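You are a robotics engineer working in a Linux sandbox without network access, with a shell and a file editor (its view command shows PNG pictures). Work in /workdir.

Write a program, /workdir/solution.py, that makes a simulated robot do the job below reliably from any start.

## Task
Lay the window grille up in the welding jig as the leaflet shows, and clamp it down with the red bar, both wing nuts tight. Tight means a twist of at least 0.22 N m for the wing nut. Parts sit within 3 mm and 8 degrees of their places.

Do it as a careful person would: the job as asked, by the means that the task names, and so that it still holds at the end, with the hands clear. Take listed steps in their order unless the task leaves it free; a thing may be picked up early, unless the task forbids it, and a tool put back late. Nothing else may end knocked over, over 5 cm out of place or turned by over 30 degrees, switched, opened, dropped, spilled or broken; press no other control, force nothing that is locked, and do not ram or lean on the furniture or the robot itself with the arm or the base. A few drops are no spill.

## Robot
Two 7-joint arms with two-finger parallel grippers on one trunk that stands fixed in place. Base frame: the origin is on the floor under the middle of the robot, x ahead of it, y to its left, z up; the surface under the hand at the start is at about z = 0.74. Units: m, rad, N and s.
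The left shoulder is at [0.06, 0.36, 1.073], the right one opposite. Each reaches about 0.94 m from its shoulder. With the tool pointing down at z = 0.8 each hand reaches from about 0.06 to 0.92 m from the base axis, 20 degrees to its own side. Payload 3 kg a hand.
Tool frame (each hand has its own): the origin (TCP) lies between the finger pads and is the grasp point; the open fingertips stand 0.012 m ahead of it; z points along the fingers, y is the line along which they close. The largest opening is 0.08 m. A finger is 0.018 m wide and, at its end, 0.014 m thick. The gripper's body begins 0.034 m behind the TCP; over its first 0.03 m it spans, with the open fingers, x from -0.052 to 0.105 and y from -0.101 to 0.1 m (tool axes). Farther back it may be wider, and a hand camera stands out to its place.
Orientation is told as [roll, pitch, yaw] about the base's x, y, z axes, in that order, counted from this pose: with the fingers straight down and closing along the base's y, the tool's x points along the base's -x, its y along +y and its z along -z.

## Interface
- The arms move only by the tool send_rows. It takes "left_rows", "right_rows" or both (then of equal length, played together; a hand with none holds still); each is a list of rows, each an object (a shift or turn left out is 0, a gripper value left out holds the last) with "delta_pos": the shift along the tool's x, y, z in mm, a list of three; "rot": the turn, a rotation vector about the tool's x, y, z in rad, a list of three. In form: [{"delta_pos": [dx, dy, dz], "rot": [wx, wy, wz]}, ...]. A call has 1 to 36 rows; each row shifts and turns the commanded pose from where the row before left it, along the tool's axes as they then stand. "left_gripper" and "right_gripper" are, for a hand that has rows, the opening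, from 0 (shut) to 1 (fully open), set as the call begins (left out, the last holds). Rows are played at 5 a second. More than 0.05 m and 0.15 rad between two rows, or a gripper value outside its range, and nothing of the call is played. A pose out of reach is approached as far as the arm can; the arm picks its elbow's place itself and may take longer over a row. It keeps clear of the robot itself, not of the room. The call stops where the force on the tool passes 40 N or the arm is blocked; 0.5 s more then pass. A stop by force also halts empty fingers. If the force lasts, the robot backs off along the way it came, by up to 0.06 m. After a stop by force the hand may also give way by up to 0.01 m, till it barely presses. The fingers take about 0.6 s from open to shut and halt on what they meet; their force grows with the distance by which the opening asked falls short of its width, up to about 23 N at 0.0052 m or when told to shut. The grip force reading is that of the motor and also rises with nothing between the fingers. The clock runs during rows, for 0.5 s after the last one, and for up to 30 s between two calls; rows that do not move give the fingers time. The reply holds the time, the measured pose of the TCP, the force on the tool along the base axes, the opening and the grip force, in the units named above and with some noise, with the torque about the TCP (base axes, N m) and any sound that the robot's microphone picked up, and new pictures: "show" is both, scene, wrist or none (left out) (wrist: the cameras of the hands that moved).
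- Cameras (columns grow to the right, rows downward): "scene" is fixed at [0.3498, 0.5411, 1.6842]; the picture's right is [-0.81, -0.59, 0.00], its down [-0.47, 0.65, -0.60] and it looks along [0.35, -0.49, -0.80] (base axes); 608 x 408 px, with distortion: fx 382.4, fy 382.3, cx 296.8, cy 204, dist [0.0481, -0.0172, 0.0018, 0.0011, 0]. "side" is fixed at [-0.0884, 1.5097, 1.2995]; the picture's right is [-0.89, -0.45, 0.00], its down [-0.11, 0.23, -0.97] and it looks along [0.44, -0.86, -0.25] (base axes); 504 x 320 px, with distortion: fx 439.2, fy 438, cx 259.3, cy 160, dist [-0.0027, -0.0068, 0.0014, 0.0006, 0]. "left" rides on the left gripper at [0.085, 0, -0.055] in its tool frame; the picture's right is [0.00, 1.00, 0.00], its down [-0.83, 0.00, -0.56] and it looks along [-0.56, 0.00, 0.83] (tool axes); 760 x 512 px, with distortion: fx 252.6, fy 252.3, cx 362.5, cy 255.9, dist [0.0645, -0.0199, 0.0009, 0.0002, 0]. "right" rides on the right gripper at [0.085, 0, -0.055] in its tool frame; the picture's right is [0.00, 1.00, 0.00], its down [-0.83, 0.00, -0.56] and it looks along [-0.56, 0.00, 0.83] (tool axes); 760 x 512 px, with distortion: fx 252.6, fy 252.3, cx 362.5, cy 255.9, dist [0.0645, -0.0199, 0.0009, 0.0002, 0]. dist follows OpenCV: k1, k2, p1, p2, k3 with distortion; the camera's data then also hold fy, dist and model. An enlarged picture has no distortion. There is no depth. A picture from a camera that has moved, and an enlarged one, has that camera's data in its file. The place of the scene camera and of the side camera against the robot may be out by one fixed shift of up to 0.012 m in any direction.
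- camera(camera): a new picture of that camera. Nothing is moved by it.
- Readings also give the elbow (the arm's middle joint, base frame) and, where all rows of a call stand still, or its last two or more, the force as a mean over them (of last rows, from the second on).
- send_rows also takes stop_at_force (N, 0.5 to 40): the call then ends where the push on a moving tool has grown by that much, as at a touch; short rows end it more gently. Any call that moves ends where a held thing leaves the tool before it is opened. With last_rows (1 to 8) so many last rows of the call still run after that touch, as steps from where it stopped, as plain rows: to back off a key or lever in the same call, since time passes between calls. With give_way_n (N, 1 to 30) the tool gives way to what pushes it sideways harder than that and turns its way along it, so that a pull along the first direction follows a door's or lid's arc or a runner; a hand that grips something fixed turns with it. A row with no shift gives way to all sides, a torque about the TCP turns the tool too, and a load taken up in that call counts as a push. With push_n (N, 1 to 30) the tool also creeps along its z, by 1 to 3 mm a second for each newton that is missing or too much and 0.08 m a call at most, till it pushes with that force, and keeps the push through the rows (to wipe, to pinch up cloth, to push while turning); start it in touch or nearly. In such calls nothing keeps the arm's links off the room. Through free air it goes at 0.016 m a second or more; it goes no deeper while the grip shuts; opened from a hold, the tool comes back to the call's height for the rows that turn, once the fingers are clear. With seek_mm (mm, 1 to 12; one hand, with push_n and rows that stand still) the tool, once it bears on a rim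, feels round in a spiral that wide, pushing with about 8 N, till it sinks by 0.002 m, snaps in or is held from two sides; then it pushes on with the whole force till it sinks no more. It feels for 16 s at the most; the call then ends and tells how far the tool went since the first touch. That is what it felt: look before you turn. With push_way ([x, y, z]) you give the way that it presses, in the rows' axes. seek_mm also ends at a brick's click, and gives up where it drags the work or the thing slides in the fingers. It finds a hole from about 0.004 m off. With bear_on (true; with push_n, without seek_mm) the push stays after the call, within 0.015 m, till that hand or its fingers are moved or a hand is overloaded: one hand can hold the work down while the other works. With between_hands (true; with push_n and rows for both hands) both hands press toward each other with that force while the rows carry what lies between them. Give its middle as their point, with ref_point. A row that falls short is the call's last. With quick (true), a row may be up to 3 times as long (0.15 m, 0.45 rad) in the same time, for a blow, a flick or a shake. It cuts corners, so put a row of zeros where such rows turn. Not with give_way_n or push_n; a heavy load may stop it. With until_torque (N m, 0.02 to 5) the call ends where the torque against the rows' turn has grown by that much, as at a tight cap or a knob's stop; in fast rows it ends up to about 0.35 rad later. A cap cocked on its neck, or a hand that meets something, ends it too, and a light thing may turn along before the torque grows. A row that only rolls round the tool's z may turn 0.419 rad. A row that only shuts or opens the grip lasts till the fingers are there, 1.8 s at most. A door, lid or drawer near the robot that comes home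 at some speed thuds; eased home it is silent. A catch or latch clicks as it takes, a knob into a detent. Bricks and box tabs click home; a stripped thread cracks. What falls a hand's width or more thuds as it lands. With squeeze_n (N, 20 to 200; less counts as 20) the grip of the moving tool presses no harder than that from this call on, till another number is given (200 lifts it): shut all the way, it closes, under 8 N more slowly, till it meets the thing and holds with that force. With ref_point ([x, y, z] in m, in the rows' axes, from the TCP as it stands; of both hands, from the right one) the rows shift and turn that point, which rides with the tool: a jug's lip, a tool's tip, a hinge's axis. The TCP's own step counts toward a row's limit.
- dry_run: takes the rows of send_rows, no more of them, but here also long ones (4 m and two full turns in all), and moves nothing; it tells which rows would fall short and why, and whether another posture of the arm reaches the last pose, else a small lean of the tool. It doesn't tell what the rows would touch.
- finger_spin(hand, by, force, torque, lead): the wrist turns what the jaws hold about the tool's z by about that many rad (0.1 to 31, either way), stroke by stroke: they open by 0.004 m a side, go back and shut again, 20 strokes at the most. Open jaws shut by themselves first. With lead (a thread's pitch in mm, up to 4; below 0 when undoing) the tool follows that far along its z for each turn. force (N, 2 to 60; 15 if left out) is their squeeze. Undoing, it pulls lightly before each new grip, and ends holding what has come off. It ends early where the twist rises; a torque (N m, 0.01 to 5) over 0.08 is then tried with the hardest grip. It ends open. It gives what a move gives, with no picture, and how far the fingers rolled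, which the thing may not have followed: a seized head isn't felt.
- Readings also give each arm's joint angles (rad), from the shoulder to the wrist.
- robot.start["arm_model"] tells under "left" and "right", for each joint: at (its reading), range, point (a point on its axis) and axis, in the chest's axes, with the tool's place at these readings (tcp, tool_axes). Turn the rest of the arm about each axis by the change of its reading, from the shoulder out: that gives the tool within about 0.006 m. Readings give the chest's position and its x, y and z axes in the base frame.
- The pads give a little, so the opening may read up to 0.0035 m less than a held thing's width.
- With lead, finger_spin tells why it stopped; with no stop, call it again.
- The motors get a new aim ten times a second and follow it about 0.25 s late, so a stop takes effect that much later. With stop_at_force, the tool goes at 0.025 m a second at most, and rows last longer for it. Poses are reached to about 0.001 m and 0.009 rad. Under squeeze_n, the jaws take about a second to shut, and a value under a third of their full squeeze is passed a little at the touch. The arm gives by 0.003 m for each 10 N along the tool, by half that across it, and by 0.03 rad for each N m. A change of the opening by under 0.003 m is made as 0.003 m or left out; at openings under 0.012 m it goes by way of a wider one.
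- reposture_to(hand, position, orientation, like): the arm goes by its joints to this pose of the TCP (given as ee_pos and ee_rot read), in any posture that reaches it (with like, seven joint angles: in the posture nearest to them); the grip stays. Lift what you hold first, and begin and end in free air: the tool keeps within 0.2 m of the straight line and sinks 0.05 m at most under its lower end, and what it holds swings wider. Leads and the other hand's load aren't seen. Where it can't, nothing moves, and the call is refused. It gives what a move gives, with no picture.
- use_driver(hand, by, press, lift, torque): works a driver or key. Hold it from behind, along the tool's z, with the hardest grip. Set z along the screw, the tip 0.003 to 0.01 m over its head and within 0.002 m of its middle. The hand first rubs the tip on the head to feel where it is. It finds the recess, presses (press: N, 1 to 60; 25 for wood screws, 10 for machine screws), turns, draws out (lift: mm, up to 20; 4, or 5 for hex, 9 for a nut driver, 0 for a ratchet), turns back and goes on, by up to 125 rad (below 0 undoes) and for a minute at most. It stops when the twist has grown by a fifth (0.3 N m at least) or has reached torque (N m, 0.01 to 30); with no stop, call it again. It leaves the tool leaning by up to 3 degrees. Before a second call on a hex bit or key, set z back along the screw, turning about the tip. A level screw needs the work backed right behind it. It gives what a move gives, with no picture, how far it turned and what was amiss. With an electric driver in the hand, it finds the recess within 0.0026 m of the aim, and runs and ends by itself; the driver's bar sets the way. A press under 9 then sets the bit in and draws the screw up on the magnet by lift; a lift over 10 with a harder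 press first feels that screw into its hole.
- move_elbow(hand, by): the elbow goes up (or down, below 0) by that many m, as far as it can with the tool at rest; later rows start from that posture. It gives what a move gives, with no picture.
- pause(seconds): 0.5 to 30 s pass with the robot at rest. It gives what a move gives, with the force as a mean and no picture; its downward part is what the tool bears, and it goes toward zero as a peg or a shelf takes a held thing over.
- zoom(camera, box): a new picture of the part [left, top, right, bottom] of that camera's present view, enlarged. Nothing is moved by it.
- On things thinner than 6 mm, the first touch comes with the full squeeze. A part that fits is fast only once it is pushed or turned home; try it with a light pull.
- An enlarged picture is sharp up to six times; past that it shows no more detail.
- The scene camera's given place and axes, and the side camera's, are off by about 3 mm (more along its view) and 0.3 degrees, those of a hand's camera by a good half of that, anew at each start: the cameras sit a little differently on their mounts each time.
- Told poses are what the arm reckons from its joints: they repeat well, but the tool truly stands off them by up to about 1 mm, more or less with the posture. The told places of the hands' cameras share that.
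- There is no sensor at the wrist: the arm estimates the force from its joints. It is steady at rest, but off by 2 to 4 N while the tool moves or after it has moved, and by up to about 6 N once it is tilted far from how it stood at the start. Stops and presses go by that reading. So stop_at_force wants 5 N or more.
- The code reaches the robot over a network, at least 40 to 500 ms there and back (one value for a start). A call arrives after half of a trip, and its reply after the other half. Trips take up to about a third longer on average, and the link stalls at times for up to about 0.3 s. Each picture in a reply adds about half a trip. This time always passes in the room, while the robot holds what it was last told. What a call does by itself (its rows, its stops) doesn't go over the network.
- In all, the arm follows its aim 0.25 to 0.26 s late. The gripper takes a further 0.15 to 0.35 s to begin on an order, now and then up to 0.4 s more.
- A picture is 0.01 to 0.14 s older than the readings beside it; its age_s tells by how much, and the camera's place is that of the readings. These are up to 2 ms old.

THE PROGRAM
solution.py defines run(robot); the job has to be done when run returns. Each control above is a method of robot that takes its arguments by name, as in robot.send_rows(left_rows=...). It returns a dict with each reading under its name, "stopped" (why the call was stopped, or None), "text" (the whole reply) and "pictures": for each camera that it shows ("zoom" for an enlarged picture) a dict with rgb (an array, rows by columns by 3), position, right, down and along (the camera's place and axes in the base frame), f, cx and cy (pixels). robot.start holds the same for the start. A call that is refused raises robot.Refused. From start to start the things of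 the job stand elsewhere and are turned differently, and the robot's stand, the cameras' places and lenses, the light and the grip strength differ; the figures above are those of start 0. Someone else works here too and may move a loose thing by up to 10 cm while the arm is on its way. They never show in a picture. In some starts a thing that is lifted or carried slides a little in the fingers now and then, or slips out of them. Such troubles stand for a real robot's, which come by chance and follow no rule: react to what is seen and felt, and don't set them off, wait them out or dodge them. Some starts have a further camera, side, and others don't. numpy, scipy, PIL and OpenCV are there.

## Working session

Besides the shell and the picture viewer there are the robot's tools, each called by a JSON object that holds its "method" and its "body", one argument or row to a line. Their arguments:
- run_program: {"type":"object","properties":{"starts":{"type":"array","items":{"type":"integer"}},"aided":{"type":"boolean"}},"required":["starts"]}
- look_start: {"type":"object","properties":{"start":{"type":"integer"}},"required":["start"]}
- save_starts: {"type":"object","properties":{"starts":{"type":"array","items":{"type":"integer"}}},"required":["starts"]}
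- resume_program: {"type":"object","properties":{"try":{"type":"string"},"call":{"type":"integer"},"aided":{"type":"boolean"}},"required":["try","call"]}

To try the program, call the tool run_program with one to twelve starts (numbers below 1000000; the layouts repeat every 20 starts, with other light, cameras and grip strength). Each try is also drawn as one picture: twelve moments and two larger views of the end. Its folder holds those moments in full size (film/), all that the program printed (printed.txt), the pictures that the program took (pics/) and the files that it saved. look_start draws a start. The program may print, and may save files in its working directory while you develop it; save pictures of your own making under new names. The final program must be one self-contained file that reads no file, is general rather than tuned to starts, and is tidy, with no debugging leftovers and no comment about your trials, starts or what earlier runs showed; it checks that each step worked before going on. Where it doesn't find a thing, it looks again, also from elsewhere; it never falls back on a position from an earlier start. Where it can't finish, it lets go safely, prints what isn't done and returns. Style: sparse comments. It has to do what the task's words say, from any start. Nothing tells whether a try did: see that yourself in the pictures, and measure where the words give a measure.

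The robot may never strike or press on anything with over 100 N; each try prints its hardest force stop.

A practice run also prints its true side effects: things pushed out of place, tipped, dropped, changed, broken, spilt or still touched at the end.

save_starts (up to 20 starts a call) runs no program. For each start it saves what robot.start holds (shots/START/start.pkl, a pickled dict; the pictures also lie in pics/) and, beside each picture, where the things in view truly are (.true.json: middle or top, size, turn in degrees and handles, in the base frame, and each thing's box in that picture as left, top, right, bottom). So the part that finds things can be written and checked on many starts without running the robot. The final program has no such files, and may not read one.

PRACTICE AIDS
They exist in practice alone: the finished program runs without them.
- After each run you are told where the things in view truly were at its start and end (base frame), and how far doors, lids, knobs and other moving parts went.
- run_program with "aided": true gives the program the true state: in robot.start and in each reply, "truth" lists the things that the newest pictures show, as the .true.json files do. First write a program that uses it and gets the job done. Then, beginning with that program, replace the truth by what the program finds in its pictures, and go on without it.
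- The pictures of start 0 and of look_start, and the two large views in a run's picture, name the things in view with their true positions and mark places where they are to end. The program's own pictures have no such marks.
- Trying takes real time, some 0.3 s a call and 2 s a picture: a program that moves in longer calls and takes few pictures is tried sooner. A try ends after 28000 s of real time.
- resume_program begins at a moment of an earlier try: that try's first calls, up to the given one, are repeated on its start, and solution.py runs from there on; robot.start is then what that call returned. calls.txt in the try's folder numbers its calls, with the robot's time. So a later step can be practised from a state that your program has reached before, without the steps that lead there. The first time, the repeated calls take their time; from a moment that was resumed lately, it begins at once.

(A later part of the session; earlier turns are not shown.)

```bash
cd /workdir; cat src/00*.py src/10_shapes.py src/20_vision.py
```

```text
"""Lays the window grille up in the welding jig and clamps it down.

Poses are 4x4 matrices in the base frame. The jig's frame sits on its plate in the middle of the
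grille, x toward the spear tips. Shapes are drawn in millimetres; everything else is in metres.
"""
import collections
import functools
import itertools
from dataclasses import dataclass

import cv2
import numpy as np
from scipy.interpolate import CubicSpline
from scipy.spatial import ConvexHull
from scipy.spatial.transform import Rotation

MM = 1e-3
DEG = np.pi / 180
UP = np.array([0.0, 0.0, 1.0])


# ---------------------------------------------------------------- poses

def pose(shift=(0, 0, 0), turn=(0, 0, 0)):
    T = np.eye(4)
    T[:3, :3] = cv2.Rodrigues(np.asarray(turn, float))[0]
    T[:3, 3] = shift
    return T


def flat(x, y, z, yaw=0.0):
    return pose((x, y, z), (0, 0, yaw))


def inv(T):
    return np.linalg.inv(T)


def apply(T, points):
    return np.asarray(points) @ T[:3, :3].T + T[:3, 3]


def apply_each(poses, points):
    return points @ np.swapaxes(poses[..., :3, :3], -1, -2) + poses[..., None, :3, 3]


def moved(T, shift=(0, 0, 0), turn=(0, 0, 0)):
    """T turned about its own origin and shifted, both along the axes that it is given in."""
    out = pose(turn=turn) @ T
    out[:3, 3] = T[:3, 3] + shift
    return out


def turn_between(A, B):
    return Rotation.from_matrix(B[:3, :3] @ A[:3, :3].T).as_rotvec()


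def yaw_of(T):
    return np.arctan2(T[1, 0], T[0, 0])


def norm(v):
    return np.linalg.norm(v, axis=-1)


def unit(v):
    return v / np.maximum(norm(v), 1e-12)[..., None]


def lean_onto(a, b):
    """The shortest turn that takes direction a to direction b."""
    axis = np.cross(a, b)
    if norm(axis) < 1e-9 and np.dot(a, b) < 0:
        return unit(np.cross(a, [0.0, 1.0, 0.01])) * np.pi
    return unit(axis) * np.arctan2(norm(axis), np.dot(a, b))


def lattice(*axes):
    return np.stack(np.meshgrid(*axes, indexing='ij'), -1).reshape(-1, len(axes)).astype(float)


# ---------------------------------------------------------------- shapes

def rectangle(x0, x1, y0, y1):
    return np.array([(x0, y0), (x1, y0), (x1, y1), (x0, y1)], float)


def circle(radius, x=0.0, y=0.0, n=48):
    a = np.linspace(0, 2 * np.pi, n, endpoint=False)
    return np.c_[x + radius * np.cos(a), y + radius * np.sin(a)]


def along_line(line, spacing, closed=True):
    """Evenly spaced points on a polyline and their tangents; corners are left out."""
    line = np.vstack([line, line[:1]]) if closed else np.asarray(line, float)
    s = np.r_[0, np.cumsum(norm(np.diff(line, axis=0)))]
    at = np.arange(spacing / 2, s[-1], spacing)
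    before, here, after = (np.c_[np.interp(at + d, s, line[:, 0]), np.interp(at + d, s, line[:, 1])]
                           for d in (-0.5 * MM, 0, 0.5 * MM))
    straight = (unit(here - before) * unit(after - here)).sum(1) > 0.95
    return here[straight], unit(after - before)[straight]


def at_height(points, z):
    return np.c_[points, np.full(len(points), z)]


class Prism:
    """An outline with holes, extruded from z0 to z1."""
    CELL = 0.25 * MM

    def __init__(self, loops, z0, z1, frame=np.eye(4), sharp=True):
        self.loops = [np.asarray(loop, float) * MM for loop in loops]
        self.z0, self.z1, self.frame, self.sharp = z0 * MM, z1 * MM, frame, sharp
        self.into = inv(frame)
        self.low, self.high = self.loops[0].min(0) - 10 * MM, self.loops[0].max(0) + 10 * MM
        inside = np.zeros(np.ceil((self.high - self.low) / self.CELL).astype(int)[::-1] + 2, np.uint8)
        cv2.fillPoly(inside, [np.round((loop - self.low) / self.CELL * 16).astype(np.int32)
                              for loop in self.loops], 1, shift=4)
        depth = np.maximum(cv2.distanceTransform(inside, cv2.DIST_L2, 5) - 1, 0)
        self.field = (cv2.distanceTransform(1 - inside, cv2.DIST_L2, 5) - depth) * self.CELL

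    def distance(self, points):
        q = apply(self.into, points)
        near = np.clip(q[..., :2], self.low, self.high)
        cell = ((near - self.low) / self.CELL + 0.5).astype(int)
        sideways = self.field[cell[..., 1], cell[..., 0]] + np.abs(near - q[..., :2]).max(-1)
        return np.maximum(sideways, np.maximum(self.z0 - q[..., 2], q[..., 2] - self.z1))

    def rims(self, z):
        return [apply(self.frame, at_height(loop, z)) for loop in self.loops]

    def skin(self, spacing):
        across = lattice(*(np.arange(a, b, spacing) for a, b in zip(self.low, self.high)))
        across = across[self.distance(apply(self.frame, at_height(across, (self.z0 + self.z1) / 2))) < 0]
        around = np.vstack([np.linspace(a, b, int(norm(b - a) / spacing) + 1, endpoint=False)
                            for loop in self.loops for a, b in zip(loop, np.roll(loop, 1, 0))])
        levels = np.linspace(self.z0, self.z1, int((self.z1 - self.z0) / spacing) + 2)
        return apply(self.frame, np.vstack([at_height(around, z) for z in levels]
                                           + [at_height(across, z) for z in (self.z0, self.z1)]))

    def edges(self, spacing):
        """Rows of point, tangent and the normals of the two faces that meet there."""
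        rows = []
        for k, loop in enumerate(self.loops):
            turned = np.sign(cv2.contourArea(np.float32(loop / MM), True)) * (-1 if k else 1)
            sides = np.roll(loop, -1, 0) - loop
            if len(loop) > 12:
                p, t = along_line(loop, spacing)
            else:
                counts = np.ceil(3 * np.sqrt(norm(sides) / spacing)).astype(int)
                p = np.vstack([a + d * (np.arange(n)[:, None] + 1) / (n + 1) for a, d, n in zip(loop, sides, counts)])
                t = np.repeat(unit(sides), counts, 0)
                faces = np.cross(at_height(unit(sides), 0), UP) * turned
                for corner, a, b in zip(loop, faces, np.roll(faces, 1, 0)):
                    if np.cross(b, a)[2] * turned > 0.7:
                        rows += [[(np.r_[corner, z], UP, a, b)] for z in np.linspace(self.z0, self.z1, 7)[1:-1]]
            t = at_height(t, 0)
            for z, cap in ((self.z0, -UP), (self.z1, UP)):
                rows.append(np.stack([at_height(p, z), t, np.cross(t, UP) * turned, np.tile(cap, (len(p), 1))], 1))
        rows = np.vstack(rows) @ self.frame[:3, :3].T
        rows[:, 0] += self.frame[:3, 3]
        return rows


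class Marks:
    """Points on lines that a camera can find: edges, or with ridge set, bright strokes."""

    def __init__(self, points, tangents, ridge=False):
        self.points, self.tangents = points, tangents
        self.ridge = np.broadcast_to(ridge, len(points))

    def seen_from(self, eye):
        return np.ones(len(self.points), bool)

    def outline_from(self, eye):
        return np.ones(len(self.points), bool)


class Shape(Marks):
    """A part: its prisms, its colour and the turns that leave it looking the same."""

    def __init__(self, name, colour, prisms, symmetries, spacing=2.0):
        self.name, self.colour, self.prisms, self.symmetries = name, colour, prisms, symmetries
        edges = np.vstack([prism.edges(spacing * MM) for prism in prisms if prism.sharp])
        edges = edges[self.distance(edges[:, 0] + edges[:, 2] * MM - edges[:, 3] * MM) > 0]
        super().__init__(edges[:, 0], edges[:, 1])
        self.faces = edges[:, 2:]
        self.corners = np.vstack([rim for p in prisms for z in (p.z0, p.z1) for rim in p.rims(z)])
        self.low, self.high = self.corners.min(0), self.corners.max(0)
        self.radius = norm(self.corners).max()
        grid = lattice(*(np.arange(a + 0.7 * MM, b, 1.5 * MM) for a, b in zip(self.low, self.high)))
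        self.body = grid[self.distance(grid) < -0.5 * MM]
        self.skin = np.vstack([prism.skin(1.4 * MM) for prism in prisms])
        self.sparse = self.body[np.random.default_rng(0).permutation(len(self.body))[:150]]

    def distance(self, points):
        return np.min([prism.distance(points) for prism in self.prisms], axis=0)

    def seen_from(self, eye):
        steps = np.array([1, 2, 3.5, 5, 7, 9, 11, 13, 16, 20]) * MM
        rays = self.points[:, None] + unit(eye - self.points)[:, None] * steps[:, None]
        return self.distance(rays).min(1) > -0.3 * MM

    def outline_from(self, eye):
        return (self.faces * (eye - self.points)[:, None]).sum(2).min(1) < 0


def turns(about_z, about_x=1, about_y=1):
    return [pose(turn=(0, 0, 2 * np.pi * i / about_z)) @ pose(turn=(2 * np.pi * j / about_x, 0, 0))
            @ pose(turn=(0, 2 * np.pi * k / about_y, 0))
            for k in range(about_y) for j in range(about_x) for i in range(about_z)]


def scroll_line():
    half = np.array([(0, 26.5), (21.0, 21.75), (34.45, 10.7), (40.15, -3.75), (34.7, -19.95), (21.3, -26.45),
                     (7.5, -19.95), (3.4, -6.15), (8.7, 3.35), (17.0, 6.4), (24.55, 3.85), (27.6, -0.75),
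                     (28.05, -4.0)])
    line = np.vstack([half[:0:-1] * [-1, 1], half])
    s = np.r_[0, np.cumsum(norm(np.diff(line, axis=0)))]
    return CubicSpline(s, line)(np.linspace(0, s[-1], 110))


def strip(line, width):
    side = unit(np.gradient(line, axis=0)) @ [[0, 1], [-1, 0]] * width / 2
    return np.vstack([line + side, (line - side)[::-1]])


def bar(x0, x1, sharp=True, bevel=0.0):
    return Prism([rectangle(x0, x1, bevel - 6, 6 - bevel)], -6, 6, sharp=sharp)


def mirrored(half):
    return np.vstack([half, np.array(half)[::-1] * [1, -1]])


SCROLL_LINE = scroll_line()
SPEAR_OUTLINE = np.array([(-20, -6), (-8, -6), (0, -12), (20, 0), (0, 12), (-8, 6), (-20, 6)], float)
CLAMP_OUTLINE = mirrored([(-142, -7), (-140.8, -9.8), (-138, -11), (138, -11), (140.8, -9.8), (142, -7)])
WING = np.array([(7.5, -4), (15, -1), (20, 7), (20, 13), (17, 16), (13, 15), (7.5, 6)])
STUD_SPAN, STUD_HEIGHT = 130.1, 32
THREAD_TRAVEL, THREAD_LEAD = 6.5 * MM, 1.25 * MM

RAIL = Shape('long rail', 'iron', [bar(-109.5, 109.5, bevel=0.2)], turns(2, 4), 1.2)
PLAIN = Shape('plain bar', 'iron', [bar(-84, 84, bevel=0.2)], turns(2, 4), 1.2)
TWISTED = Shape('twisted bar', 'iron', [bar(-84, -50), bar(-50, 50, False), bar(50, 84)], turns(2, 4))
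SCROLL = Shape('scroll', 'iron', [Prism([strip(SCROLL_LINE, 3)], -6, 6)], turns(1, 1, 2), 2.5)
RING = Shape('ring', 'iron', [Prism([circle(27.6), circle(24.8)], -5.6, 5.6)], turns(24, 2))
DIAMOND = Shape('diamond', 'brass', [Prism([circle(27.6, n=4), circle(23.4, n=4)], -6, 6)], turns(4, 2), 1.5)
SPEAR = Shape('spear tip', 'brass', [Prism([SPEAR_OUTLINE], -6, 6)], turns(1, 2))
CLAMP = Shape('clamp bar', 'red', [Prism([CLAMP_OUTLINE, circle(4.5, -STUD_SPAN), circle(4.5, STUD_SPAN)], -4, 4)],
              turns(2, 2), 1.2)
NUT = Shape('wing nut', 'steel', [Prism([circle(8.85), circle(4.3)], -5.6, 5.6)]
            + [Prism([WING * [s, 1]], -2.2, 2.2, pose(turn=(np.pi / 2, 0, 0))) for s in (1, -1)], turns(2))
BARS = (CLAMP, RAIL, PLAIN, TWISTED)
SHAPES = BARS + (SCROLL, RING, DIAMOND, SPEAR, NUT)

# The leaflet's steps, in order: the part and its places (x, y, z in mm, yaw in degrees) in the jig.
LEAFLET = [
    (RAIL, [(90.5, 0, 6, 90), (-90.5, 0, 6, 90)]),
    (PLAIN, [(0, -103.5, 6, 0), (0, 103.5, 6, 0)]),
    (TWISTED, [(0, -34.5, 6, 0), (0, 34.5, 6, 0)]),
    (SCROLL, [(42.2, -69, 6, 180), (-42.2, -69, 6, 180), (42.2, 69, 6, 0), (-42.2, 69, 6, 0)]),
    (RING, [(56.3, 0, 6, 0), (-56.3, 0, 6, 0)]),
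    (DIAMOND, [(0, 0, 6, 0)]),
    (SPEAR, [(117, -34.5, 6, 0), (117, 34.5, 6, 0)]),
    (CLAMP, [(0, 0, 16, 90)]),
    (NUT, [(0, -STUD_SPAN, 26, 0), (0, STUD_SPAN, 26, 0)]),
]

PINS = MM * np.array(sorted(
    {(i * x, j * y) for i in (1, -1) for j in (1, -1)
     for x, y in [(18, 0), (35.2, 0), (81, 25), (81, 44), (81, 94), (81, 113), (90.5, 113), (100, 80)]}
    | {(x, j * y) for j in (1, -1) for x, y in [(102.5, 25), (102.5, 44), (131.8, 27), (131.8, 42)]}))
STUDS = MM * np.array([(0, -STUD_SPAN), (0, STUD_SPAN)])
PLATE = MM * np.array([(-108, -148), (143, 148)])
BOARD = MM * np.array([(-142.5, -430), (177.5, 430)])
BOARD_TOP, TABLE_TOP = -6 * MM, -16 * MM
LEAFLET_FOOT, LEAFLET_HALF_WIDTH = 185 * MM, 212 * MM
POSTS = ([Prism([circle(3, *p / MM, n=12)], 0, 8) for p in PINS]
         + [Prism([circle(4, *p / MM, n=12)], 0, STUD_HEIGHT) for p in STUDS])
LEAFLET_AREA = Prism([rectangle(182, 330, -218, 218)], -16, 10)


def jig_marks():
    """The drawing on the plate."""
    lines = [(circle(25.5, n=4), True)]
    for i in (1, -1):
        lines += [([(-83, i * y), (83, i * y)], False) for y in (34.5, 103.5)]
        lines += [([(i * 90.5, -108), (i * 90.5, 108)], False), (circle(26.5, i * 56.3), True),
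                  (SPEAR_OUTLINE + [117, i * 34.5], True)]
        lines += [((SCROLL_LINE + [x, 69]) * [1, i], False) for x in (42.2, -42.2)]
    points, tangents = zip(*(along_line(np.array(line) * MM, 3 * MM, closed) for line, closed in lines))
    return Marks(at_height(np.vstack(points), 0.5 * MM), at_height(np.vstack(tangents), 0), ridge=True)


DRAWING = jig_marks()


# ---------------------------------------------------------------- vision

class View:
    """A picture with its camera; mount corrects the camera's told pose."""

    def __init__(self, picture, mount=np.eye(4)):
        self.rgb = np.ascontiguousarray(picture['rgb'], np.float32)
        axes = np.c_[picture['right'], picture['down'], picture['along']]
        self.pose = pose(picture['position'], Rotation.from_matrix(axes).as_rotvec()) @ mount
        self.focal = np.array([picture['f'], picture.get('fy', picture['f'])])
        self.centre = np.array([picture['cx'], picture['cy']]) - 0.5
        self.dist = picture.get('dist')
        self.size = np.array(self.rgb.shape[1::-1])
        self.log = np.log(cv2.GaussianBlur(self.rgb, (0, 0), 0.8) + 20)
        self.slope = [cv2.Sobel(self.log, -1, i, 1 - i, scale=1 / 8) for i in (1, 0)]
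        self.hidden = self.blank()

    @property
    def eye(self):
        return self.pose[:3, 3]

    def blank(self):
        return np.zeros(self.rgb.shape[:2], np.uint8)

    def project(self, points):
        q = (np.asarray(points) - self.eye) @ self.pose[:3, :3]
        p = np.clip(q[..., :2] / np.maximum(q[..., 2:], 5 * MM), -20, 20)
        if self.dist is not None:
            k1, k2, p1, p2, k3 = self.dist
            r2 = np.minimum((p ** 2).sum(-1, keepdims=True), 4)
            p = p * (1 + k1 * r2 + k2 * r2 ** 2 + k3 * r2 ** 3 + 2 * (p @ [p2, p1])[..., None]) + r2 * [p2, p1]
        return p * self.focal + self.centre

    def on_level(self, pixels, z):
        p = (np.asarray(pixels) - self.centre) / self.focal
        ray = p @ self.pose[:3, :2].T + self.pose[:3, 2]
        return self.eye + ray * (z - self.eye[2]) / np.minimum(ray[..., 2:], -1e-3)

    def scale(self, point):
        """Pixels per metre."""
        return self.focal[0] / np.maximum((point - self.eye) @ self.pose[:3, 2], 0.02)

    def shows(self, pixels, hidden=None):
        inside = ((pixels > 3) & (pixels < self.size - 4)).all(-1)
        cell = np.where(inside[..., None], pixels + 0.5, 0).astype(int)
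        return inside & ((self.hidden if hidden is None else hidden)[cell[..., 1], cell[..., 0]] == 0)

    def cover(self, things, margin=0):
        """The pixels that these (prisms, pose) pairs cover."""
        mask = self.blank()
        for prisms, T in things:
            for prism in prisms:
                low, high = ([np.round(self.project(apply(T, rim)) * 4).astype(np.int32) for rim in prism.rims(z)]
                             for z in (prism.z0, prism.z1))
                for cap in (low, high):
                    cv2.fillPoly(mask, cap, 1, shift=2)
                for a, b in zip(low, high):
                    for quad in np.stack([a, b, np.roll(b, 1, 0), np.roll(a, 1, 0)], 1):
                        cv2.fillConvexPoly(mask, quad, 1, shift=2)
        return cv2.dilate(mask, np.ones((2 * margin + 1,) * 2, np.uint8))


def sample(image, pixels):
    """The image's values at an (n, m, 2) array of pixels."""
    return cv2.remap(image, np.ascontiguousarray(pixels, np.float32), None, cv2.INTER_LINEAR)


Lines = collections.namedtuple('Lines', 'chosen pixels normal scale reach offset strength')


def find_lines(marks, T, view, hidden, span):
    """Looks across each visible mark for its line in the picture."""
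    keep = marks.seen_from(apply(inv(T), view.eye)) & view.shows(view.project(apply(T, marks.points)), hidden)
    if keep.sum() < 3:
        return None
    points, ridge = marks.points[keep], marks.ridge[keep]
    world = apply(T, points)
    pixels = view.project(world)
    tangent = unit(view.project(apply(T, points + marks.tangents[keep] * 0.1 * MM)) - pixels)
    normal = tangent @ [[0, 1], [-1, 0]]
    scale = view.scale(world)
    reach = np.maximum(span * scale, 2.0)
    steps = np.linspace(-1, 1, 2 * int(np.clip(reach.max(), 5, 30)) + 1)
    probe = pixels[:, None] + normal[:, None] * (reach[:, None] * steps)[..., None]
    probes = [probe + (tangent * k * np.maximum(0.4 * MM * scale, 0.7)[:, None])[:, None] for k in (-1, 0, 1)]
    gx, gy = (sum(sample(g, p) for p in probes) / 3 for g in view.slope)
    nx, ny = normal.T[:, :, None, None]
    response = norm(gx * nx + gy * ny) - norm(gy * nx - gx * ny)
    if ridge.any():
        side = (normal * np.maximum(0.7 * MM * scale, 1.5)[:, None])[:, None]
        red = np.ascontiguousarray(view.log[..., 0])
        left, middle, right = (sum(sample(red, p + k * side) for p in probes) / 3 for k in (-1, 0, 1))
        response = np.where(ridge[:, None], (middle - (left + right) / 2 - 0.4 * np.abs(left - right)) / 4, response)
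    a, b, c = response[:, :-2], response[:, 1:-1], response[:, 2:]
    peaks = (b >= a) & (b > c) & (b > 0.014)
    best = np.where(peaks, np.sqrt(np.abs(b)) * np.exp(-1.2 * steps[1:-1] ** 2), 0).argmax(1)
    rows = np.arange(len(best))
    a, b, c = a[rows, best], b[rows, best], c[rows, best]
    offset = (steps[best + 1] + (steps[1] - steps[0]) * (a - c) / np.minimum(2 * (a - 2 * b + c), -1e-9)) * reach
    found = peaks[rows, best]
    offset = np.where(found, offset, reach)
    return Lines(keep, pixels + normal * offset[:, None], normal, scale, reach, offset, found * np.clip(b / 0.04, 0, 1))


@dataclass
class Fit:
    pose: np.ndarray
    score: float
    count: int


def fit(marks, T, views, sigma, spans=(2.5, 1.2, 0.7), hidden=None, prior=None):
    """Fits a pose to the lines in the views.

    sigma tells how far it may stray from the prior: mm along and degrees about the base's axes.
    The score is the share of the visible marks that lie on a line.
    """
    prior = T if prior is None else prior
    hidden = hidden or [view.hidden for view in views]
    stiffness = np.diag(1 / (np.array(sigma) * np.repeat([MM, DEG], 3)) ** 2)
    for span in spans:
        seen = [(view, find_lines(marks, T, view, mask, span * MM)) for view, mask in zip(views, hidden)]
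        for slack in (1.0, 0.6, 0.35, 0.25):
            A = stiffness.copy()
            b = stiffness @ np.r_[prior[:3, 3] - T[:3, 3], turn_between(T, prior)]
            for view, lines in seen:
                if lines is None:
                    continue
                chosen, target, normal, scale, reach, _, strength = lines
                world = apply(T, marks.points[chosen])
                pixels = view.project(world)
                miss = ((target - pixels) * normal).sum(1)
                nudged = view.project(world[:, None] + np.eye(3) * 0.1 * MM) - pixels[:, None]
                J = (nudged * normal[:, None]).sum(2) / (0.1 * MM)
                J = np.c_[J, np.cross(world - T[:3, 3], J)]
                weight = strength / (1 + (miss / (slack * reach)) ** 2) ** 2 / (1.5 ** 2 + (0.3 * MM * scale) ** 2)
                A += (J.T * weight) @ J
                b += (J.T * weight) @ miss
            step = np.linalg.solve(A, b)
            T = moved(T, step[:3], step[3:])
    hits, due, count = 0.0, 1e-6, 0
    for view, mask in zip(views, hidden):
        lines = find_lines(marks, T, view, mask, 0.6 * MM)
        if lines is not None:
            hit = (np.abs(lines.offset) < 0.6 * lines.reach) * np.minimum(2 * lines.strength, 1)
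            outline = marks.outline_from(apply(inv(T), view.eye))[lines.chosen]
            hits, due, count = hits + hit.sum(), due + np.where(outline, 1, 0.3 + 0.7 * hit).sum(), count + len(hit)
    return Fit(T, hits / due, count)cat: 'src/00*.py': No such file or directory
```

```bash
cd /workdir; cat src/25_detect.py src/30_arm.py
```

```text
# ---------------------------------------------------------------- finding things

ENOUGH_COLOUR = {'iron': 0.75, 'red': 0.7, 'brass': 0.55, 'steel': 0.4}


@dataclass(eq=False)
class Part:
    shape: Shape
    pose: np.ndarray
    score: float = 1.0

    @property
    def at(self):
        return self.pose[:3, 3]

    def distance(self, points):
        return self.shape.distance(apply(inv(self.pose), points))


def outside(box, q):
    """How far the points lie outside a rectangle of the jig's frame."""
    return np.maximum(box[0] - q[..., :2], q[..., :2] - box[1]).max(-1)


def ground(q, shrink=0.0):
    return np.where(outside(PLATE, q) < -shrink, 0, np.where(outside(BOARD, q) < -shrink, BOARD_TOP, TABLE_TOP))


def set_down(shape, T, jig):
    q = apply(inv(jig) @ T, shape.points)
    return moved(T, UP * (ground(q) - q[:, 2]).max())


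def heights_on_ray(shape, T, view, jig):
    """The poses along the line of sight in which the part meets the ground, its edges taken as up to 3 mm off."""
    poses = np.tile(T, (90, 1, 1))
    poses[:, :3, 3] = view.on_level(view.project(T[:3, 3]), T[2, 3] + np.linspace(20, -25, 90)[:, None] * MM)
    q = apply_each(inv(jig) @ poses, shape.points[::2])
    return [poses[k] for k in {(ground(q, shrink) > q[..., 2]).any(1).argmax() for shrink in (0, 3 * MM)}]


def tilt_of(T):
    return np.arccos(np.clip(T[2, 2], -1, 1))


def levelled(T):
    return moved(T, turn=lean_onto(T[:3, 2], UP))


def face_up(shape, T):
    return max((T @ S for S in shape.symmetries), key=lambda U: round(U[2, 2], 6))


def ramp(values, low, high):
    return np.clip((values - low) / (high - low), 0, 1)


def is_blue(log):
    return (log[..., 2] - log[..., 0] > 0.15) & (log[..., 1] - log[..., 0] > 0.1) & (log[..., 2] - log[..., 1] > -0.02)


def is_green(log):
    return (log[..., 1] - log[..., 0] > 0.2) & (log[..., 1] - log[..., 2] > 0.06)


def colour_maps(view, jig):
    """For each colour of part, how much each pixel looks like it."""
    scale = view.scale(view.on_level(view.size / 2, jig[2, 3]))

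    def square(size):
        return np.ones((int(size * scale) | 1,) * 2, np.uint8)

    def without(extremes, layer, size):
        return cv2.morphologyEx(cv2.GaussianBlur(layer, (0, 0), 2), extremes, square(size))

    red, yellow, light = view.log[..., 0] - view.log[..., 1], view.log[..., 1] - view.log[..., 2], view.log.max(2)
    blue, cloth = is_blue(view.log), cv2.dilate(is_green(view.log).astype(np.uint8), square(3 * MM)) > 0
    free = (view.hidden == 0) & ~cloth & (view.cover([([LEAFLET_AREA], jig)]) == 0)
    v, u = (index[::37] for index in np.nonzero(free & ~blue))
    on_table = outside(BOARD, apply(inv(jig), view.on_level(np.c_[u, v], jig[2, 3] + BOARD_TOP))) > 0
    warm = red + yellow
    wood = max(np.percentile(np.r_[yellow[v, u] + 0.12 * on_table, 0.3], 60), 0.25)
    table = max(np.percentile(np.r_[warm[v, u] - 0.12 * ~on_table, 0.35], 60), 0.22)
    light = np.where(cloth, np.median(light), light)
    darker = without(cv2.MORPH_CLOSE, light, 0.07) - light
    plain = ramp(red, -0.2, -0.1) * ramp(red, 0.36, 0.24) * ramp(yellow, wood + 0.1, wood - 0.05)
    grey = np.maximum(ramp(without(cv2.MORPH_CLOSE, warm, 0.04) - warm, 0.08, 0.2),
                      cv2.dilate(blue.astype(np.uint8), square(0.04)))
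    grey = grey * plain * ramp(warm - table, -0.04, -0.14) * ramp(warm - table, -0.58, -0.48)
    grey = cv2.morphologyEx(grey.astype(np.float32), cv2.MORPH_OPEN, square(2 * MM))
    around = cv2.medianBlur(view.rgb[::6, ::6].mean(2).astype(np.uint8), int(0.015 * scale) | 1)
    glare = view.log.mean(2) - np.log(cv2.resize(around, tuple(view.size)) + 20.0)
    maps = {'iron': np.maximum(plain * ramp(darker, 0.25, 0.55), grey),
            'steel': grey * ramp(darker, 1.0, 0.7) * (view.cover([(POSTS, jig)], 2) == 0),
            'brass': np.maximum(ramp(yellow, wood + 0.08, wood + 0.18),
                                ramp(glare, 0.1, 0.2) * ramp(light, 5.42, 5.52) * ramp(yellow, 0.0, 0.06)),
            'red': ramp(red - without(cv2.MORPH_OPEN, red, 0.05), 0.04, 0.09) * ramp(red - yellow, 0.06, 0.15)}
    return {colour: (m * free).astype(np.float32) for colour, m in maps.items()}


def edge_maps(view, spread):
    """For eight directions, whether an edge runs across it within so many pixels."""
    maps = []
    for angle in np.arange(8) * np.pi / 8:
        c, s = np.float32(np.cos(angle)), np.float32(np.sin(angle))
        edge = norm(view.slope[0] * c + view.slope[1] * s) - 1.5 * norm(view.slope[1] * c - view.slope[0] * s)
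        across = np.zeros((3, 3), np.uint8)
        for k in (-1, 0, 1):
            across[1 + round(k * s), 1 + round(k * c)] = 1
        edge = ramp(edge, 0.008, 0.04) * (edge >= cv2.dilate(edge, across))
        edge = cv2.dilate(edge, np.ones((2 * max(round(spread), 1) + 1,) * 2, np.uint8))
        maps.append(cv2.GaussianBlur(edge, (0, 0), max(spread / 2, 0.6)))
    return np.array(maps)


def edge_pixels(shape, poses, view, chosen):
    """Where these marks fall in the picture, and the direction across each."""
    points = shape.points[chosen]
    a, b = (view.project(apply_each(poses, p)) for p in (points, points + shape.tangents[chosen] * MM))
    return a, np.round(np.arctan2((b - a)[..., 1], (b - a)[..., 0]) / (np.pi / 8) + 4).astype(int) % 8


@functools.cache
def few_marks(shape, eye, count):
    seen = np.flatnonzero(shape.seen_from(np.array(eye)))
    return seen[np.linspace(0, len(seen) - 1, count).astype(int)]


def marks_for(shape, T, view, count):
    eye = (view.eye - T[:3, 3]) @ T[:3, :3]
    cell = 0.04 if norm(eye) > 0.2 else 0.02
    return few_marks(shape, tuple(np.round(eye / cell) * cell), count)


@functools.cache
def toppled(shape):
    """The turns in which the part can rest other than on its face."""
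    hull = ConvexHull(shape.corners)
    heights = -(hull.equations[:, :3] @ shape.body.mean(0) + hull.equations[:, 3])
    downs = [-UP]
    for i in np.argsort(heights):
        down = hull.equations[i, :3]
        foot = shape.body.mean(0) + down * heights[i]
        if (hull.equations @ np.r_[foot, 1]).max() < 0.1 * MM and all(
                other @ S[:3, :3] @ down < 0.94 for other in downs for S in shape.symmetries):
            downs.append(down)
    return [pose(turn=lean_onto(down, -UP)) for down in downs[1:]]


def leans(shape, spot, jig):
    """The ways in which a part at this spot may lean."""
    q = apply(inv(jig), spot)
    ways = [s * np.eye(3)[i] for i in (0, 1) for s, edge in zip((-1, 1), BOARD[:, i])
            if -12 * MM < s * (q[i] - edge) and outside(BOARD, q) < shape.radius + 5 * MM]
    if len(ways) == 2:
        ways.append(unit(ways[0] + ways[1]))
    angles = (15, 28, 40) if shape.radius < 0.028 else (15,) if shape.radius < 0.06 else ()
    return [np.eye(4)] + [pose(turn=np.cross(UP, jig[:3, :3] @ way) * a * DEG) for way in ways for a in angles]


def match(shape, view, colour, edges, box, jig, rests):
    """The resting poses in which the shape best matches the picture, its middle within the box of pixels."""
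    x, y, w, h = box
    middle = np.array([x + w // 2, y + h // 2])
    spot = view.on_level(middle, jig[2, 3])
    scale = view.scale(spot)
    if max(w, h) > 0.18 * view.focal[0]:
        halves = ([(x, y, w // 2, h), (x + w // 2, y, w - w // 2, h)] if w > h else
                  [(x, y, w, h // 2), (x, y + h // 2, w, h - h // 2)])
        return [found for half in halves for found in match(shape, view, colour, edges, half, jig, rests)]
    poses = []
    for rest in rests:
        upright = rest[2, 2] > 0.99
        period = 2 * np.pi / (sum(S[2, 2] > 0.99 for S in shape.symmetries) if upright else 1)
        spins = np.array([flat(0, 0, 0, yaw) for yaw in np.arange(0, period, 2.2 * MM / shape.radius)])
        poses += [pose(spot) @ lean @ spins @ rest for lean in (leans(shape, spot, jig) if upright else [np.eye(4)])]
    poses = np.concatenate(poses)
    q = apply_each(inv(jig) @ poses, shape.points[::3])
    poses[:, :3, 3] = view.on_level(middle, spot[2] + (ground(q) - q[..., 2]).max(1, keepdims=True))

    def cells(pixels):
        return np.round(pixels).astype(int) @ [1, view.size[0]]

    stride = max(round(1.6 * MM * scale), 1)
    places = lattice(np.arange(x, x + w, stride), np.arange(y, y + h, stride))
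    at, body = cells(places), cells(view.project(apply_each(poses, shape.sparse[:40])) - middle)
    i, j = np.nonzero(sum(colour.take(at[:, None] + body[:, k], mode='clip') for k in range(6))
                      > 4.2 * ENOUGH_COLOUR[shape.colour])
    tint = colour.take(at[i, None] + body[j], mode='clip').mean(1) / ENOUGH_COLOUR[shape.colour]
    i, j, tint = i[tint > 0.8], j[tint > 0.8], tint[tint > 0.8]
    if not len(i):
        return []
    used, j = np.unique(j, return_inverse=True)
    poses = poses[used]
    pixels, layer = edge_pixels(shape, poses, view, np.array([marks_for(shape, T, view, 70) for T in poses]))
    outline = cells(pixels - middle) + layer * colour.size
    scores = edges.take(at[i, None] + outline[j], mode='clip').mean(1) * np.minimum(tint, 1.1)
    found = []
    while len(found) < 3 and scores.max() > 0.35:
        k = scores.argmax()
        T = poses[j[k]].copy()
        T[:3, 3] = view.on_level(places[i[k]], T[2, 3])
        found.append((scores[k], T))
        apart = np.abs(poses[:, :3, :3] - T[:3, :3]).max((1, 2)) * shape.radius
        scores[(norm(places[i] - places[i[k]]) < 0.25 * shape.radius * scale) & (apart[j] < 5 * MM)] = 0
    return found


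def nudges(*ranges):
    """Steps along and about x, y and z; each range is a pair of limit and count."""
    steps = lattice(*(np.linspace(-limit, limit, count) for limit, count in ranges))
    poses = np.tile(np.eye(4), (len(steps), 1, 1))
    poses[:, :3, :3], poses[:, :3, 3] = Rotation.from_rotvec(steps[:, 3:]).as_matrix(), steps[:, :3]
    return poses


def about(T, steps):
    return pose(T[:3, 3]) @ steps @ pose(-T[:3, 3]) @ T


def best_of(shape, poses, view, edges):
    """Of these poses, the one whose edges match the picture best."""
    middle = poses[len(poses) // 2]
    pixels, layer = edge_pixels(shape, poses, view, marks_for(shape, middle, view, 160))
    inside = view.shows(pixels)
    cell = np.where(inside[..., None], pixels + 0.5, 0).astype(int)
    scores = np.where(inside, edges[layer, cell[..., 1], cell[..., 0]], 0.3).mean(1)
    return poses[(scores - 0.5 * norm(poses[:, :3, 3] - middle[:3, 3])).argmax()]


def slid(shape, T, view, edges):
    """A bar shifted along its length to where its ends match."""
    return best_of(shape, T @ nudges((20 * MM, 67), *[(0, 1)] * 5), view, edges) if shape in BARS else T


def track(shape, poses, view, sigma):
    """Fits a part from the best of these poses."""
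    edges = edge_maps(view, 0.6 * MM * view.scale(poses[0, :3, 3]))
    return fit(shape, slid(shape, best_of(shape, poses, view, edges), view, edges), [view], sigma, (1.5, 0.8, 0.5))


def with_end_found(shape, T, view):
    """The bar shifted so that its nearer end lies on the first sharp edge across its top, or None."""
    side, xs = np.sign(apply(inv(T), view.eye)[0]), np.arange(-14, 14, 0.1) * MM
    points = lattice(side * (shape.high[0] + xs), np.linspace(-4, 4, 17) * MM, [shape.high[2]])
    pixels = view.project(apply(T, points)).reshape(len(xs), -1, 2)
    profile = sample(view.log, pixels)
    step = norm(np.median(profile[6:] - profile[:-6], axis=1)) * view.shows(pixels[6:]).all(1)
    if step.max() < 0.06:
        return None
    first = (step > 0.06).argmax()
    return T @ pose((side * xs[3 + first + step[first:first + 7].argmax()], 0, 0))


def fit_resting(shape, T, view, jig, others=()):
    """Fits a part that lies somewhere; on clear, even ground it is taken to lie flat."""
    free = fit(shape, T, [view], (5, 5, 2, 6, 6, 10))
    up = max((free.pose[:3, :3] @ S[:3, :3] @ rest[2, :3] for S in shape.symmetries
              for rest in [np.eye(4)] + toppled(shape)), key=lambda z: z[2])
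    level = min(heights_on_ray(shape, moved(free.pose, turn=lean_onto(up, UP)), view, jig), key=lambda U: U[2, 3])
    level = fit(shape, level, [view], (5, 5, 0.4, 0.02, 0.02, 10))
    q, own = apply(inv(jig) @ level.pose, shape.points), apply(level.pose, shape.body)
    borne = q[:, 2].min() < ground(q.mean(0), 2 * MM) + 3 * MM
    clear = outside(PLATE, q).min() > 0 and all(p.distance(own).min() > 0 for p in others)
    return level if level.score > free.score - (0.25 if borne and clear else 0.04 if borne else 0) else free


def ripple(T, view):
    """How strongly the brightness comes and goes along the middle of a bar."""
    pixels = view.project(apply(T, lattice(np.arange(-45, 45) * MM, [0], [0])))
    light = sample(view.log, pixels[None])[0].mean(1)
    shown = view.shows(pixels)
    swings = np.abs(light[6:-6] - (light[:-12] + light[12:]) / 2)[shown[6:-6] & shown[:-12] & shown[12:]]
    return np.median(swings) if len(swings) else 0.0


def likeness(shape, T, view, colours):
    """How well the part's colour and texture show where it would lie, from 0 to 1."""
    pixels = view.project(apply(T, shape.sparse))
    shown = view.shows(pixels)
    if shown.mean() < 0.85 or (shape in (RAIL, PLAIN, TWISTED) and (ripple(T, view) > 0.06) != (shape is TWISTED)):
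        return 0.0
    return min(sample(colours[shape.colour], pixels[None, shown]).mean() / ENOUGH_COLOUR[shape.colour], 1) ** 2


def patches(view, mask, jig):
    """Boxes of pixels round the patches that are large enough for a part, with their extent."""
    mask = cv2.morphologyEx(mask.astype(np.uint8), cv2.MORPH_OPEN, np.ones((2, 2)))
    mask = cv2.morphologyEx(mask, cv2.MORPH_CLOSE, np.ones((7, 7)))
    for x, y, w, h, area in cv2.connectedComponentsWithStats(mask)[2][1:]:
        spot = view.on_level((x + w / 2, y + h / 2), jig[2, 3])
        scale = view.scale(spot)
        if 100 * MM ** 2 < area / scale ** 2 < 0.03 and outside(BOARD, apply(inv(jig), spot)) < 0.3:
            grow = int(6 * MM * scale)
            left, top = max(x - grow, 0), max(y - grow, 0)
            right, bottom = np.minimum((x + w + grow, y + h + grow), view.size)
            yield (left, top, right - left, bottom - top), np.hypot(w, h) / scale


def find_parts(view, jig, known=(), placed=(), shapes=SHAPES):
    """The loose parts in a view from above. Known ones are looked for where they were first."""
    colours = colour_maps(view, jig)
    spread = MM * view.scale(view.on_level(view.size / 2, jig[2, 3]))
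    rough, fine, parts, searched = edge_maps(view, 1.3 * spread), edge_maps(view, 0.5 * spread), [], set()

    def judged(shape, T):
        steps = nudges((2 * MM, 7), (2 * MM, 7), (0, 1), (0, 1), (0, 1), (1.6 * MM / shape.radius, 5))
        T = best_of(shape, about(T, steps), view, fine)
        if shape in BARS:
            T = slid(shape, T, view, fine)
        else:
            steps = nudges((1.5 * MM, 3), (1.5 * MM, 3), (0, 1), (10 * DEG, 5), (10 * DEG, 5), (0, 1))
            T = best_of(shape, about(T, steps), view, fine)
        result = fit_resting(shape, T, view, jig, [*parts, *placed])
        return Part(shape, face_up(shape, result.pose), result.score * likeness(shape, result.pose, view, colours))

    def accept(candidates):
        for part in sorted(candidates, key=lambda p: -p.score * p.shape.radius ** 0.4):
            own = apply(part.pose, part.shape.sparse)
            if part.score > 0.6 and all((p.distance(own) < MM).mean() < 0.1 for p in [*parts, *placed]):
                parts.append(part)

    def search(shape, box, upright):
        found = match(shape, view, colours[shape.colour], rough, box, jig, [np.eye(4)] if upright else toppled(shape))
        found.sort(key=lambda pair: -pair[0])
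        return [judged(shape, U) for score, T in found[:4] if score > 0.8 * found[0][0]
                for U in heights_on_ray(shape, T, view, jig)]

    accept([judged(p.shape, p.pose) for p in known if view.shows(view.project(p.at))])
    for upright, colour in itertools.product((True, True, False), ('red', 'iron', 'brass', 'steel')):
        taken = view.cover([(p.shape.prisms, p.pose) for p in [*parts, *placed]], round(4 * spread))
        for box, extent in patches(view, (colours[colour] > 0.5) & (taken == 0), jig):
            if (upright, colour, box) not in searched:
                searched.add((upright, colour, box))
                accept([part for shape in shapes
                        if shape.colour == colour and extent > shape.radius * (0.7 if shape is NUT else 1.3)
                        and (upright or (shape.radius < 0.06 and extent < 4 * shape.radius))
                        for part in search(shape, box, upright)])
    return parts


def cloth_in(view, jig):
    """Points on the rag, at the height where it stops giving way."""
    grid = apply(jig, lattice(np.arange(-0.4, 0.4, 3 * MM), np.arange(-0.75, 0.75, 3 * MM), [TABLE_TOP + 26 * MM]))
    green = cv2.morphologyEx(is_green(view.log).astype(np.uint8), cv2.MORPH_OPEN, np.ones((9, 9), np.uint8))
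    return grid[view.shows(view.project(grid), 1 - green)]


def plate_in(views, z, cell):
    """The blue plate as these views show it at height z: its middle, the yaw of its short side and its sides."""
    xs, ys = np.arange(0.25, 1.1, cell), np.arange(-0.7, 0.7, cell)
    grid = lattice(xs, ys, [z]).reshape(len(xs), len(ys), 3)
    blue = 0
    for view in views:
        pixels = view.project(grid)
        blue = blue + (is_blue(sample(view.log, pixels)) & view.shows(pixels)).astype(np.uint8)
    blue = cv2.morphologyEx((blue >= min(len(views), 2)).astype(np.uint8), cv2.MORPH_CLOSE, np.ones((5, 5)))
    blue = cv2.morphologyEx(blue, cv2.MORPH_OPEN, np.ones((5, 5)))
    outlines = cv2.findContours(np.ascontiguousarray(blue.T), cv2.RETR_EXTERNAL, cv2.CHAIN_APPROX_SIMPLE)[0]
    if not outlines:
        return None
    middle, sides, angle = cv2.minAreaRect(max(outlines, key=cv2.contourArea))
    yaw = (angle + (90 if sides[0] > sides[1] else 0)) * DEG
    return np.r_[np.array(middle) * cell + [xs[0], ys[0]], z], yaw, np.sort(sides) * cell


def fit_jig(view, middle, yaw, sides):
    depth = np.sqrt(np.prod(PLATE[1] - PLATE[0]) / max(np.prod(sides), 1e-4))
    guesses = [flat(*(view.eye + (middle - view.eye) * k), yaw + turn) @ pose(-np.r_[PLATE.mean(0), 0])
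               for turn in (0, np.pi) for k in (1, depth)]
    return max((fit(DRAWING, T, [view], (10, 10, 10, 0.01, 0.01, 3), (5, 2.5, 1.2, 0.7)) for T in guesses),
               key=lambda result: result.score)


# ---------------------------------------------------------------- arms

STILL, DOWN = np.eye(4), np.diag([-1.0, 1.0, -1.0, 1.0])
CAMERA = pose((0.085, 0, -0.055), (0, -np.arctan2(0.085, 0.125), 0)) @ pose(turn=(0, 0, np.pi / 2))
FULL_OPENING, FINGER_TIP, FINGER_HALF_WIDTH, FINGER_THICKNESS = 80 * MM, 11.7 * MM, 8.8 * MM, 14.3 * MM
ARM_LENGTH, WRIST_OFFSET, HAND_LENGTH = 0.7194, 0.088, 0.207
FINGER_SIDE = np.array([(-0.5, 11.7), (14.3, 11.7), (14.3, -5), (26.5, -24), (26.5, -34), (11, -34), (11, -23),
                        (17, -23), (7, -6), (-0.5, -6)])
FINGERS = [Prism([FINGER_SIDE * [s, 1]], -8.8, 8.8, pose(turn=unit(np.ones(3)) * 120 * DEG)) for s in (1, -1)]


def tool_at(point, yaw=0.0, pitch=0.0):
    return flat(*point, yaw) @ pose(turn=(0, pitch, 0)) @ DOWN


def finger_marks(width):
    """Edges of the dark pads, and for each the direction away from the pad."""
    points, tangents, outward = [], [], []
    for s in (1, -1):
        face = width / 2 / MM
        for p, t, out in [(lattice([8.75], [s * (face + 9.45)], np.linspace(-3, 7, 16)), (0, 0, 1), (0, s, 0)),
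                          (lattice(np.linspace(-6, 6, 16), [s * (face + 8.15)], [-5.3]), (1, 0, 0), (0, s, -1)),
                          (lattice([8.75], s * (face + np.linspace(1, 8, 8)), [10.0]), (0, 1, 0), (0, 0, 1))]:
            points += list(p * MM)
            tangents += [t] * len(p)
            outward += [out] * len(p)
    return Marks(np.array(points), np.array(tangents, float)), np.array(outward, float)


class Arm:
    def __init__(self, robot, name):
        self.robot, self.name = robot, name
        self.side = 1 if name == 'left' else -1
        start = robot.start
        self.shoulder = np.array(start['chest position']) + [0.06, 0.36 * self.side, 0]
        self.lens = View(robot.camera(camera=name)['pictures'][name])
        self.mount = np.eye(4)
        self.frame = np.eye(4)
        self.bias = np.zeros(3)
        self.load = None
        self.read(start)

    def read(self, reply, steps=None):
        """Takes in a reply. The aim is the commanded pose, which the arm misses a little each time."""
        self.reply = reply
        turn = Rotation.from_euler('xyz', reply[self.name + '_ee_rot']).as_rotvec()
        self.told = pose(reply[self.name + '_ee_pos'], turn) @ DOWN
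        self.width = reply[self.name + '_width']
        self.force = np.array(reply[self.name + '_force'])
        self.tool = self.frame @ moved(self.told, self.bias)
        aim = functools.reduce(np.matmul, steps, self.aim) if steps else self.told
        self.aim = moved(aim, (self.told - aim)[:3, 3] / 4, turn_between(aim, self.told) / 4)

    # -- kinematics

    def middle_yaw(self, T):
        d = T[..., :3, 3] - self.shoulder
        return np.arctan2(d[..., 1], d[..., 0]) - self.side * 45 * DEG

    def roll(self, T):
        """How far the last joint stands from the middle of its range."""
        R = (T @ DOWN)[..., :3, :3]
        yaw = np.arctan2(R[..., 1, 0] - R[..., 0, 1], R[..., 0, 0] + R[..., 1, 1])
        return (yaw - self.middle_yaw(T) + np.pi) % (2 * np.pi) - np.pi

    def slack(self, T):
        """How much farther the arm could stretch from these tool poses."""
        axis = T[..., :3, 2]
        d = T[..., :3, 3] - HAND_LENGTH * axis - self.shoulder
        along = (d * axis).sum(-1)
        return ARM_LENGTH - np.hypot(norm(d - along[..., None] * axis) - WRIST_OFFSET, along)

    def path(self, goals, speed, start=None):
        """Poses one row apart that ease from the present pose through the goals."""
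        poses = [self.frame @ moved(self.aim, self.bias) if start is None else start]
        for goal in goals:
            a, b = (np.r_[T[:3, 3], lean_onto(-UP, T[:3, 2]), self.middle_yaw(T) + self.roll(T)]
                    for T in (poses[-1], goal))
            d = b - a
            if np.abs(d).max() < 1e-5:
                continue
            rows = int(np.ceil(max(norm(d[:3]) / (speed / 5), (norm(d[3:6]) + abs(d[6])) / 0.14, 1)))
            shares = np.r_[0.5, np.ones(rows - 1), 0.5] if rows > 1 else np.ones(1)
            for q in a + np.cumsum(shares / rows)[:, None] * d:
                poses.append(pose(q[:3], q[3:6]) @ flat(0, 0, 0, q[6]) @ DOWN)
        return poses

    # -- motion

    def play(self, steps, opening=None, **options):
        """Returns whether all steps were played in full."""
        if opening is not None:
            options[self.name + '_gripper'] = float(np.clip(opening / FULL_OPENING, 0, 1))
        for batch in (steps[i:i + 36] for i in range(0, len(steps), 36)):
            rows = [{'delta_pos': (T[:3, 3] / MM).tolist(), 'rot': turn_between(STILL, T).tolist()} for T in batch]
            reply = self.robot.send_rows(**{self.name + '_rows': rows}, **options)
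            whole = not reply['stopped'] and 'out of reach' not in reply['text']
            self.read(reply, batch if whole else None)
            if not whole:
                return False
        return True

    def go(self, *goals, speed=0.2, opening=None, **options):
        poses = self.path(goals, speed)
        return self.play([inv(a) @ b for a, b in zip(poses, poses[1:])] + [STILL] * 2, opening, **options)

    def grip(self, opening):
        self.play([STILL] * 5, opening)

    # -- camera

    def look(self, points, margin=0.0):
        """An enlarged picture that takes in these points."""
        self.lens.pose = self.tool @ CAMERA
        pixels, size = self.lens.project(points), self.lens.size
        border = margin * self.lens.scale(np.mean(points, axis=0))
        low, high = np.clip(pixels.min(0) - border, 0, size), np.clip(pixels.max(0) + border, 0, size)
        half = size / 2 * np.clip(((high - low) / size).max(), 1 / 5, 1)
        middle = np.clip((low + high) / 2, half, size - half)
        box = [int(round(v)) for v in np.r_[middle - half, middle + half]]
        view = View(self.robot.zoom(camera=self.name, box=box)['pictures']['zoom'], self.mount)
        tool = view.pose @ inv(CAMERA @ self.mount)
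        self.bias = tool[:3, 3] - self.told[:3, 3]
        self.tool, view.pose = self.frame @ tool, self.frame @ view.pose
        view.hidden = view.cover([([finger], self.tool @ pose((0, s * self.width / 2, 0)))
                                  for finger, s in zip(FINGERS, (1, -1))], 3)
        view.hidden[max(0, int(view.project(apply(self.tool, [0.02, 0, -0.031]))[1])):] = 1
        return view

    def calibrate(self):
        """Finds how the camera sits on its mount from where it sees the open fingers."""
        marks, outward = finger_marks(FULL_OPENING)
        view = self.look(apply(self.tool, marks.points), 10 * MM)
        shifts = lattice(*[np.arange(-7, 7.1, 0.5) * MM] * 3)
        grey = view.log.mean(2)
        light, dark = (sample(grey, view.project(apply(self.tool, marks.points + s * outward) + shifts[:, None]))
                       for s in (0.5 * MM, -0.5 * MM))
        guess = moved(self.tool, shifts[np.clip(light - dark, -0.8, 0.8).sum(1).argmax()])
        seen = fit(marks, guess, [view], (3, 3, 3, 0.01, 0.01, 0.01), (1, 0.5), [view.blank()])
        if seen.score > 0.7:
            self.mount = self.mount @ inv(view.pose) @ self.tool @ inv(seen.pose) @ view.pose
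        return seen.score > 0.7

    def correct(self, view, error):
        self.frame, self.tool, view.pose = (inv(error) @ T for T in (self.frame, self.tool, view.pose))

    def vantage(self, target, distance, yaw=0.0, least_slant=0):
        """The tool pose whose camera looks down on the target as steeply as the arm's reach allows."""
        for slant in np.arange(least_slant, 50, 2) * DEG:
            eye = target + distance * np.array([-np.sin(slant) * np.cos(yaw), -np.sin(slant) * np.sin(yaw),
                                                np.cos(slant)])
            T = tool_at(eye, yaw, 19 * DEG - slant) @ pose(-CAMERA[:3, 3])
            if self.slack(T) > 20 * MM:
                break
        return T
```

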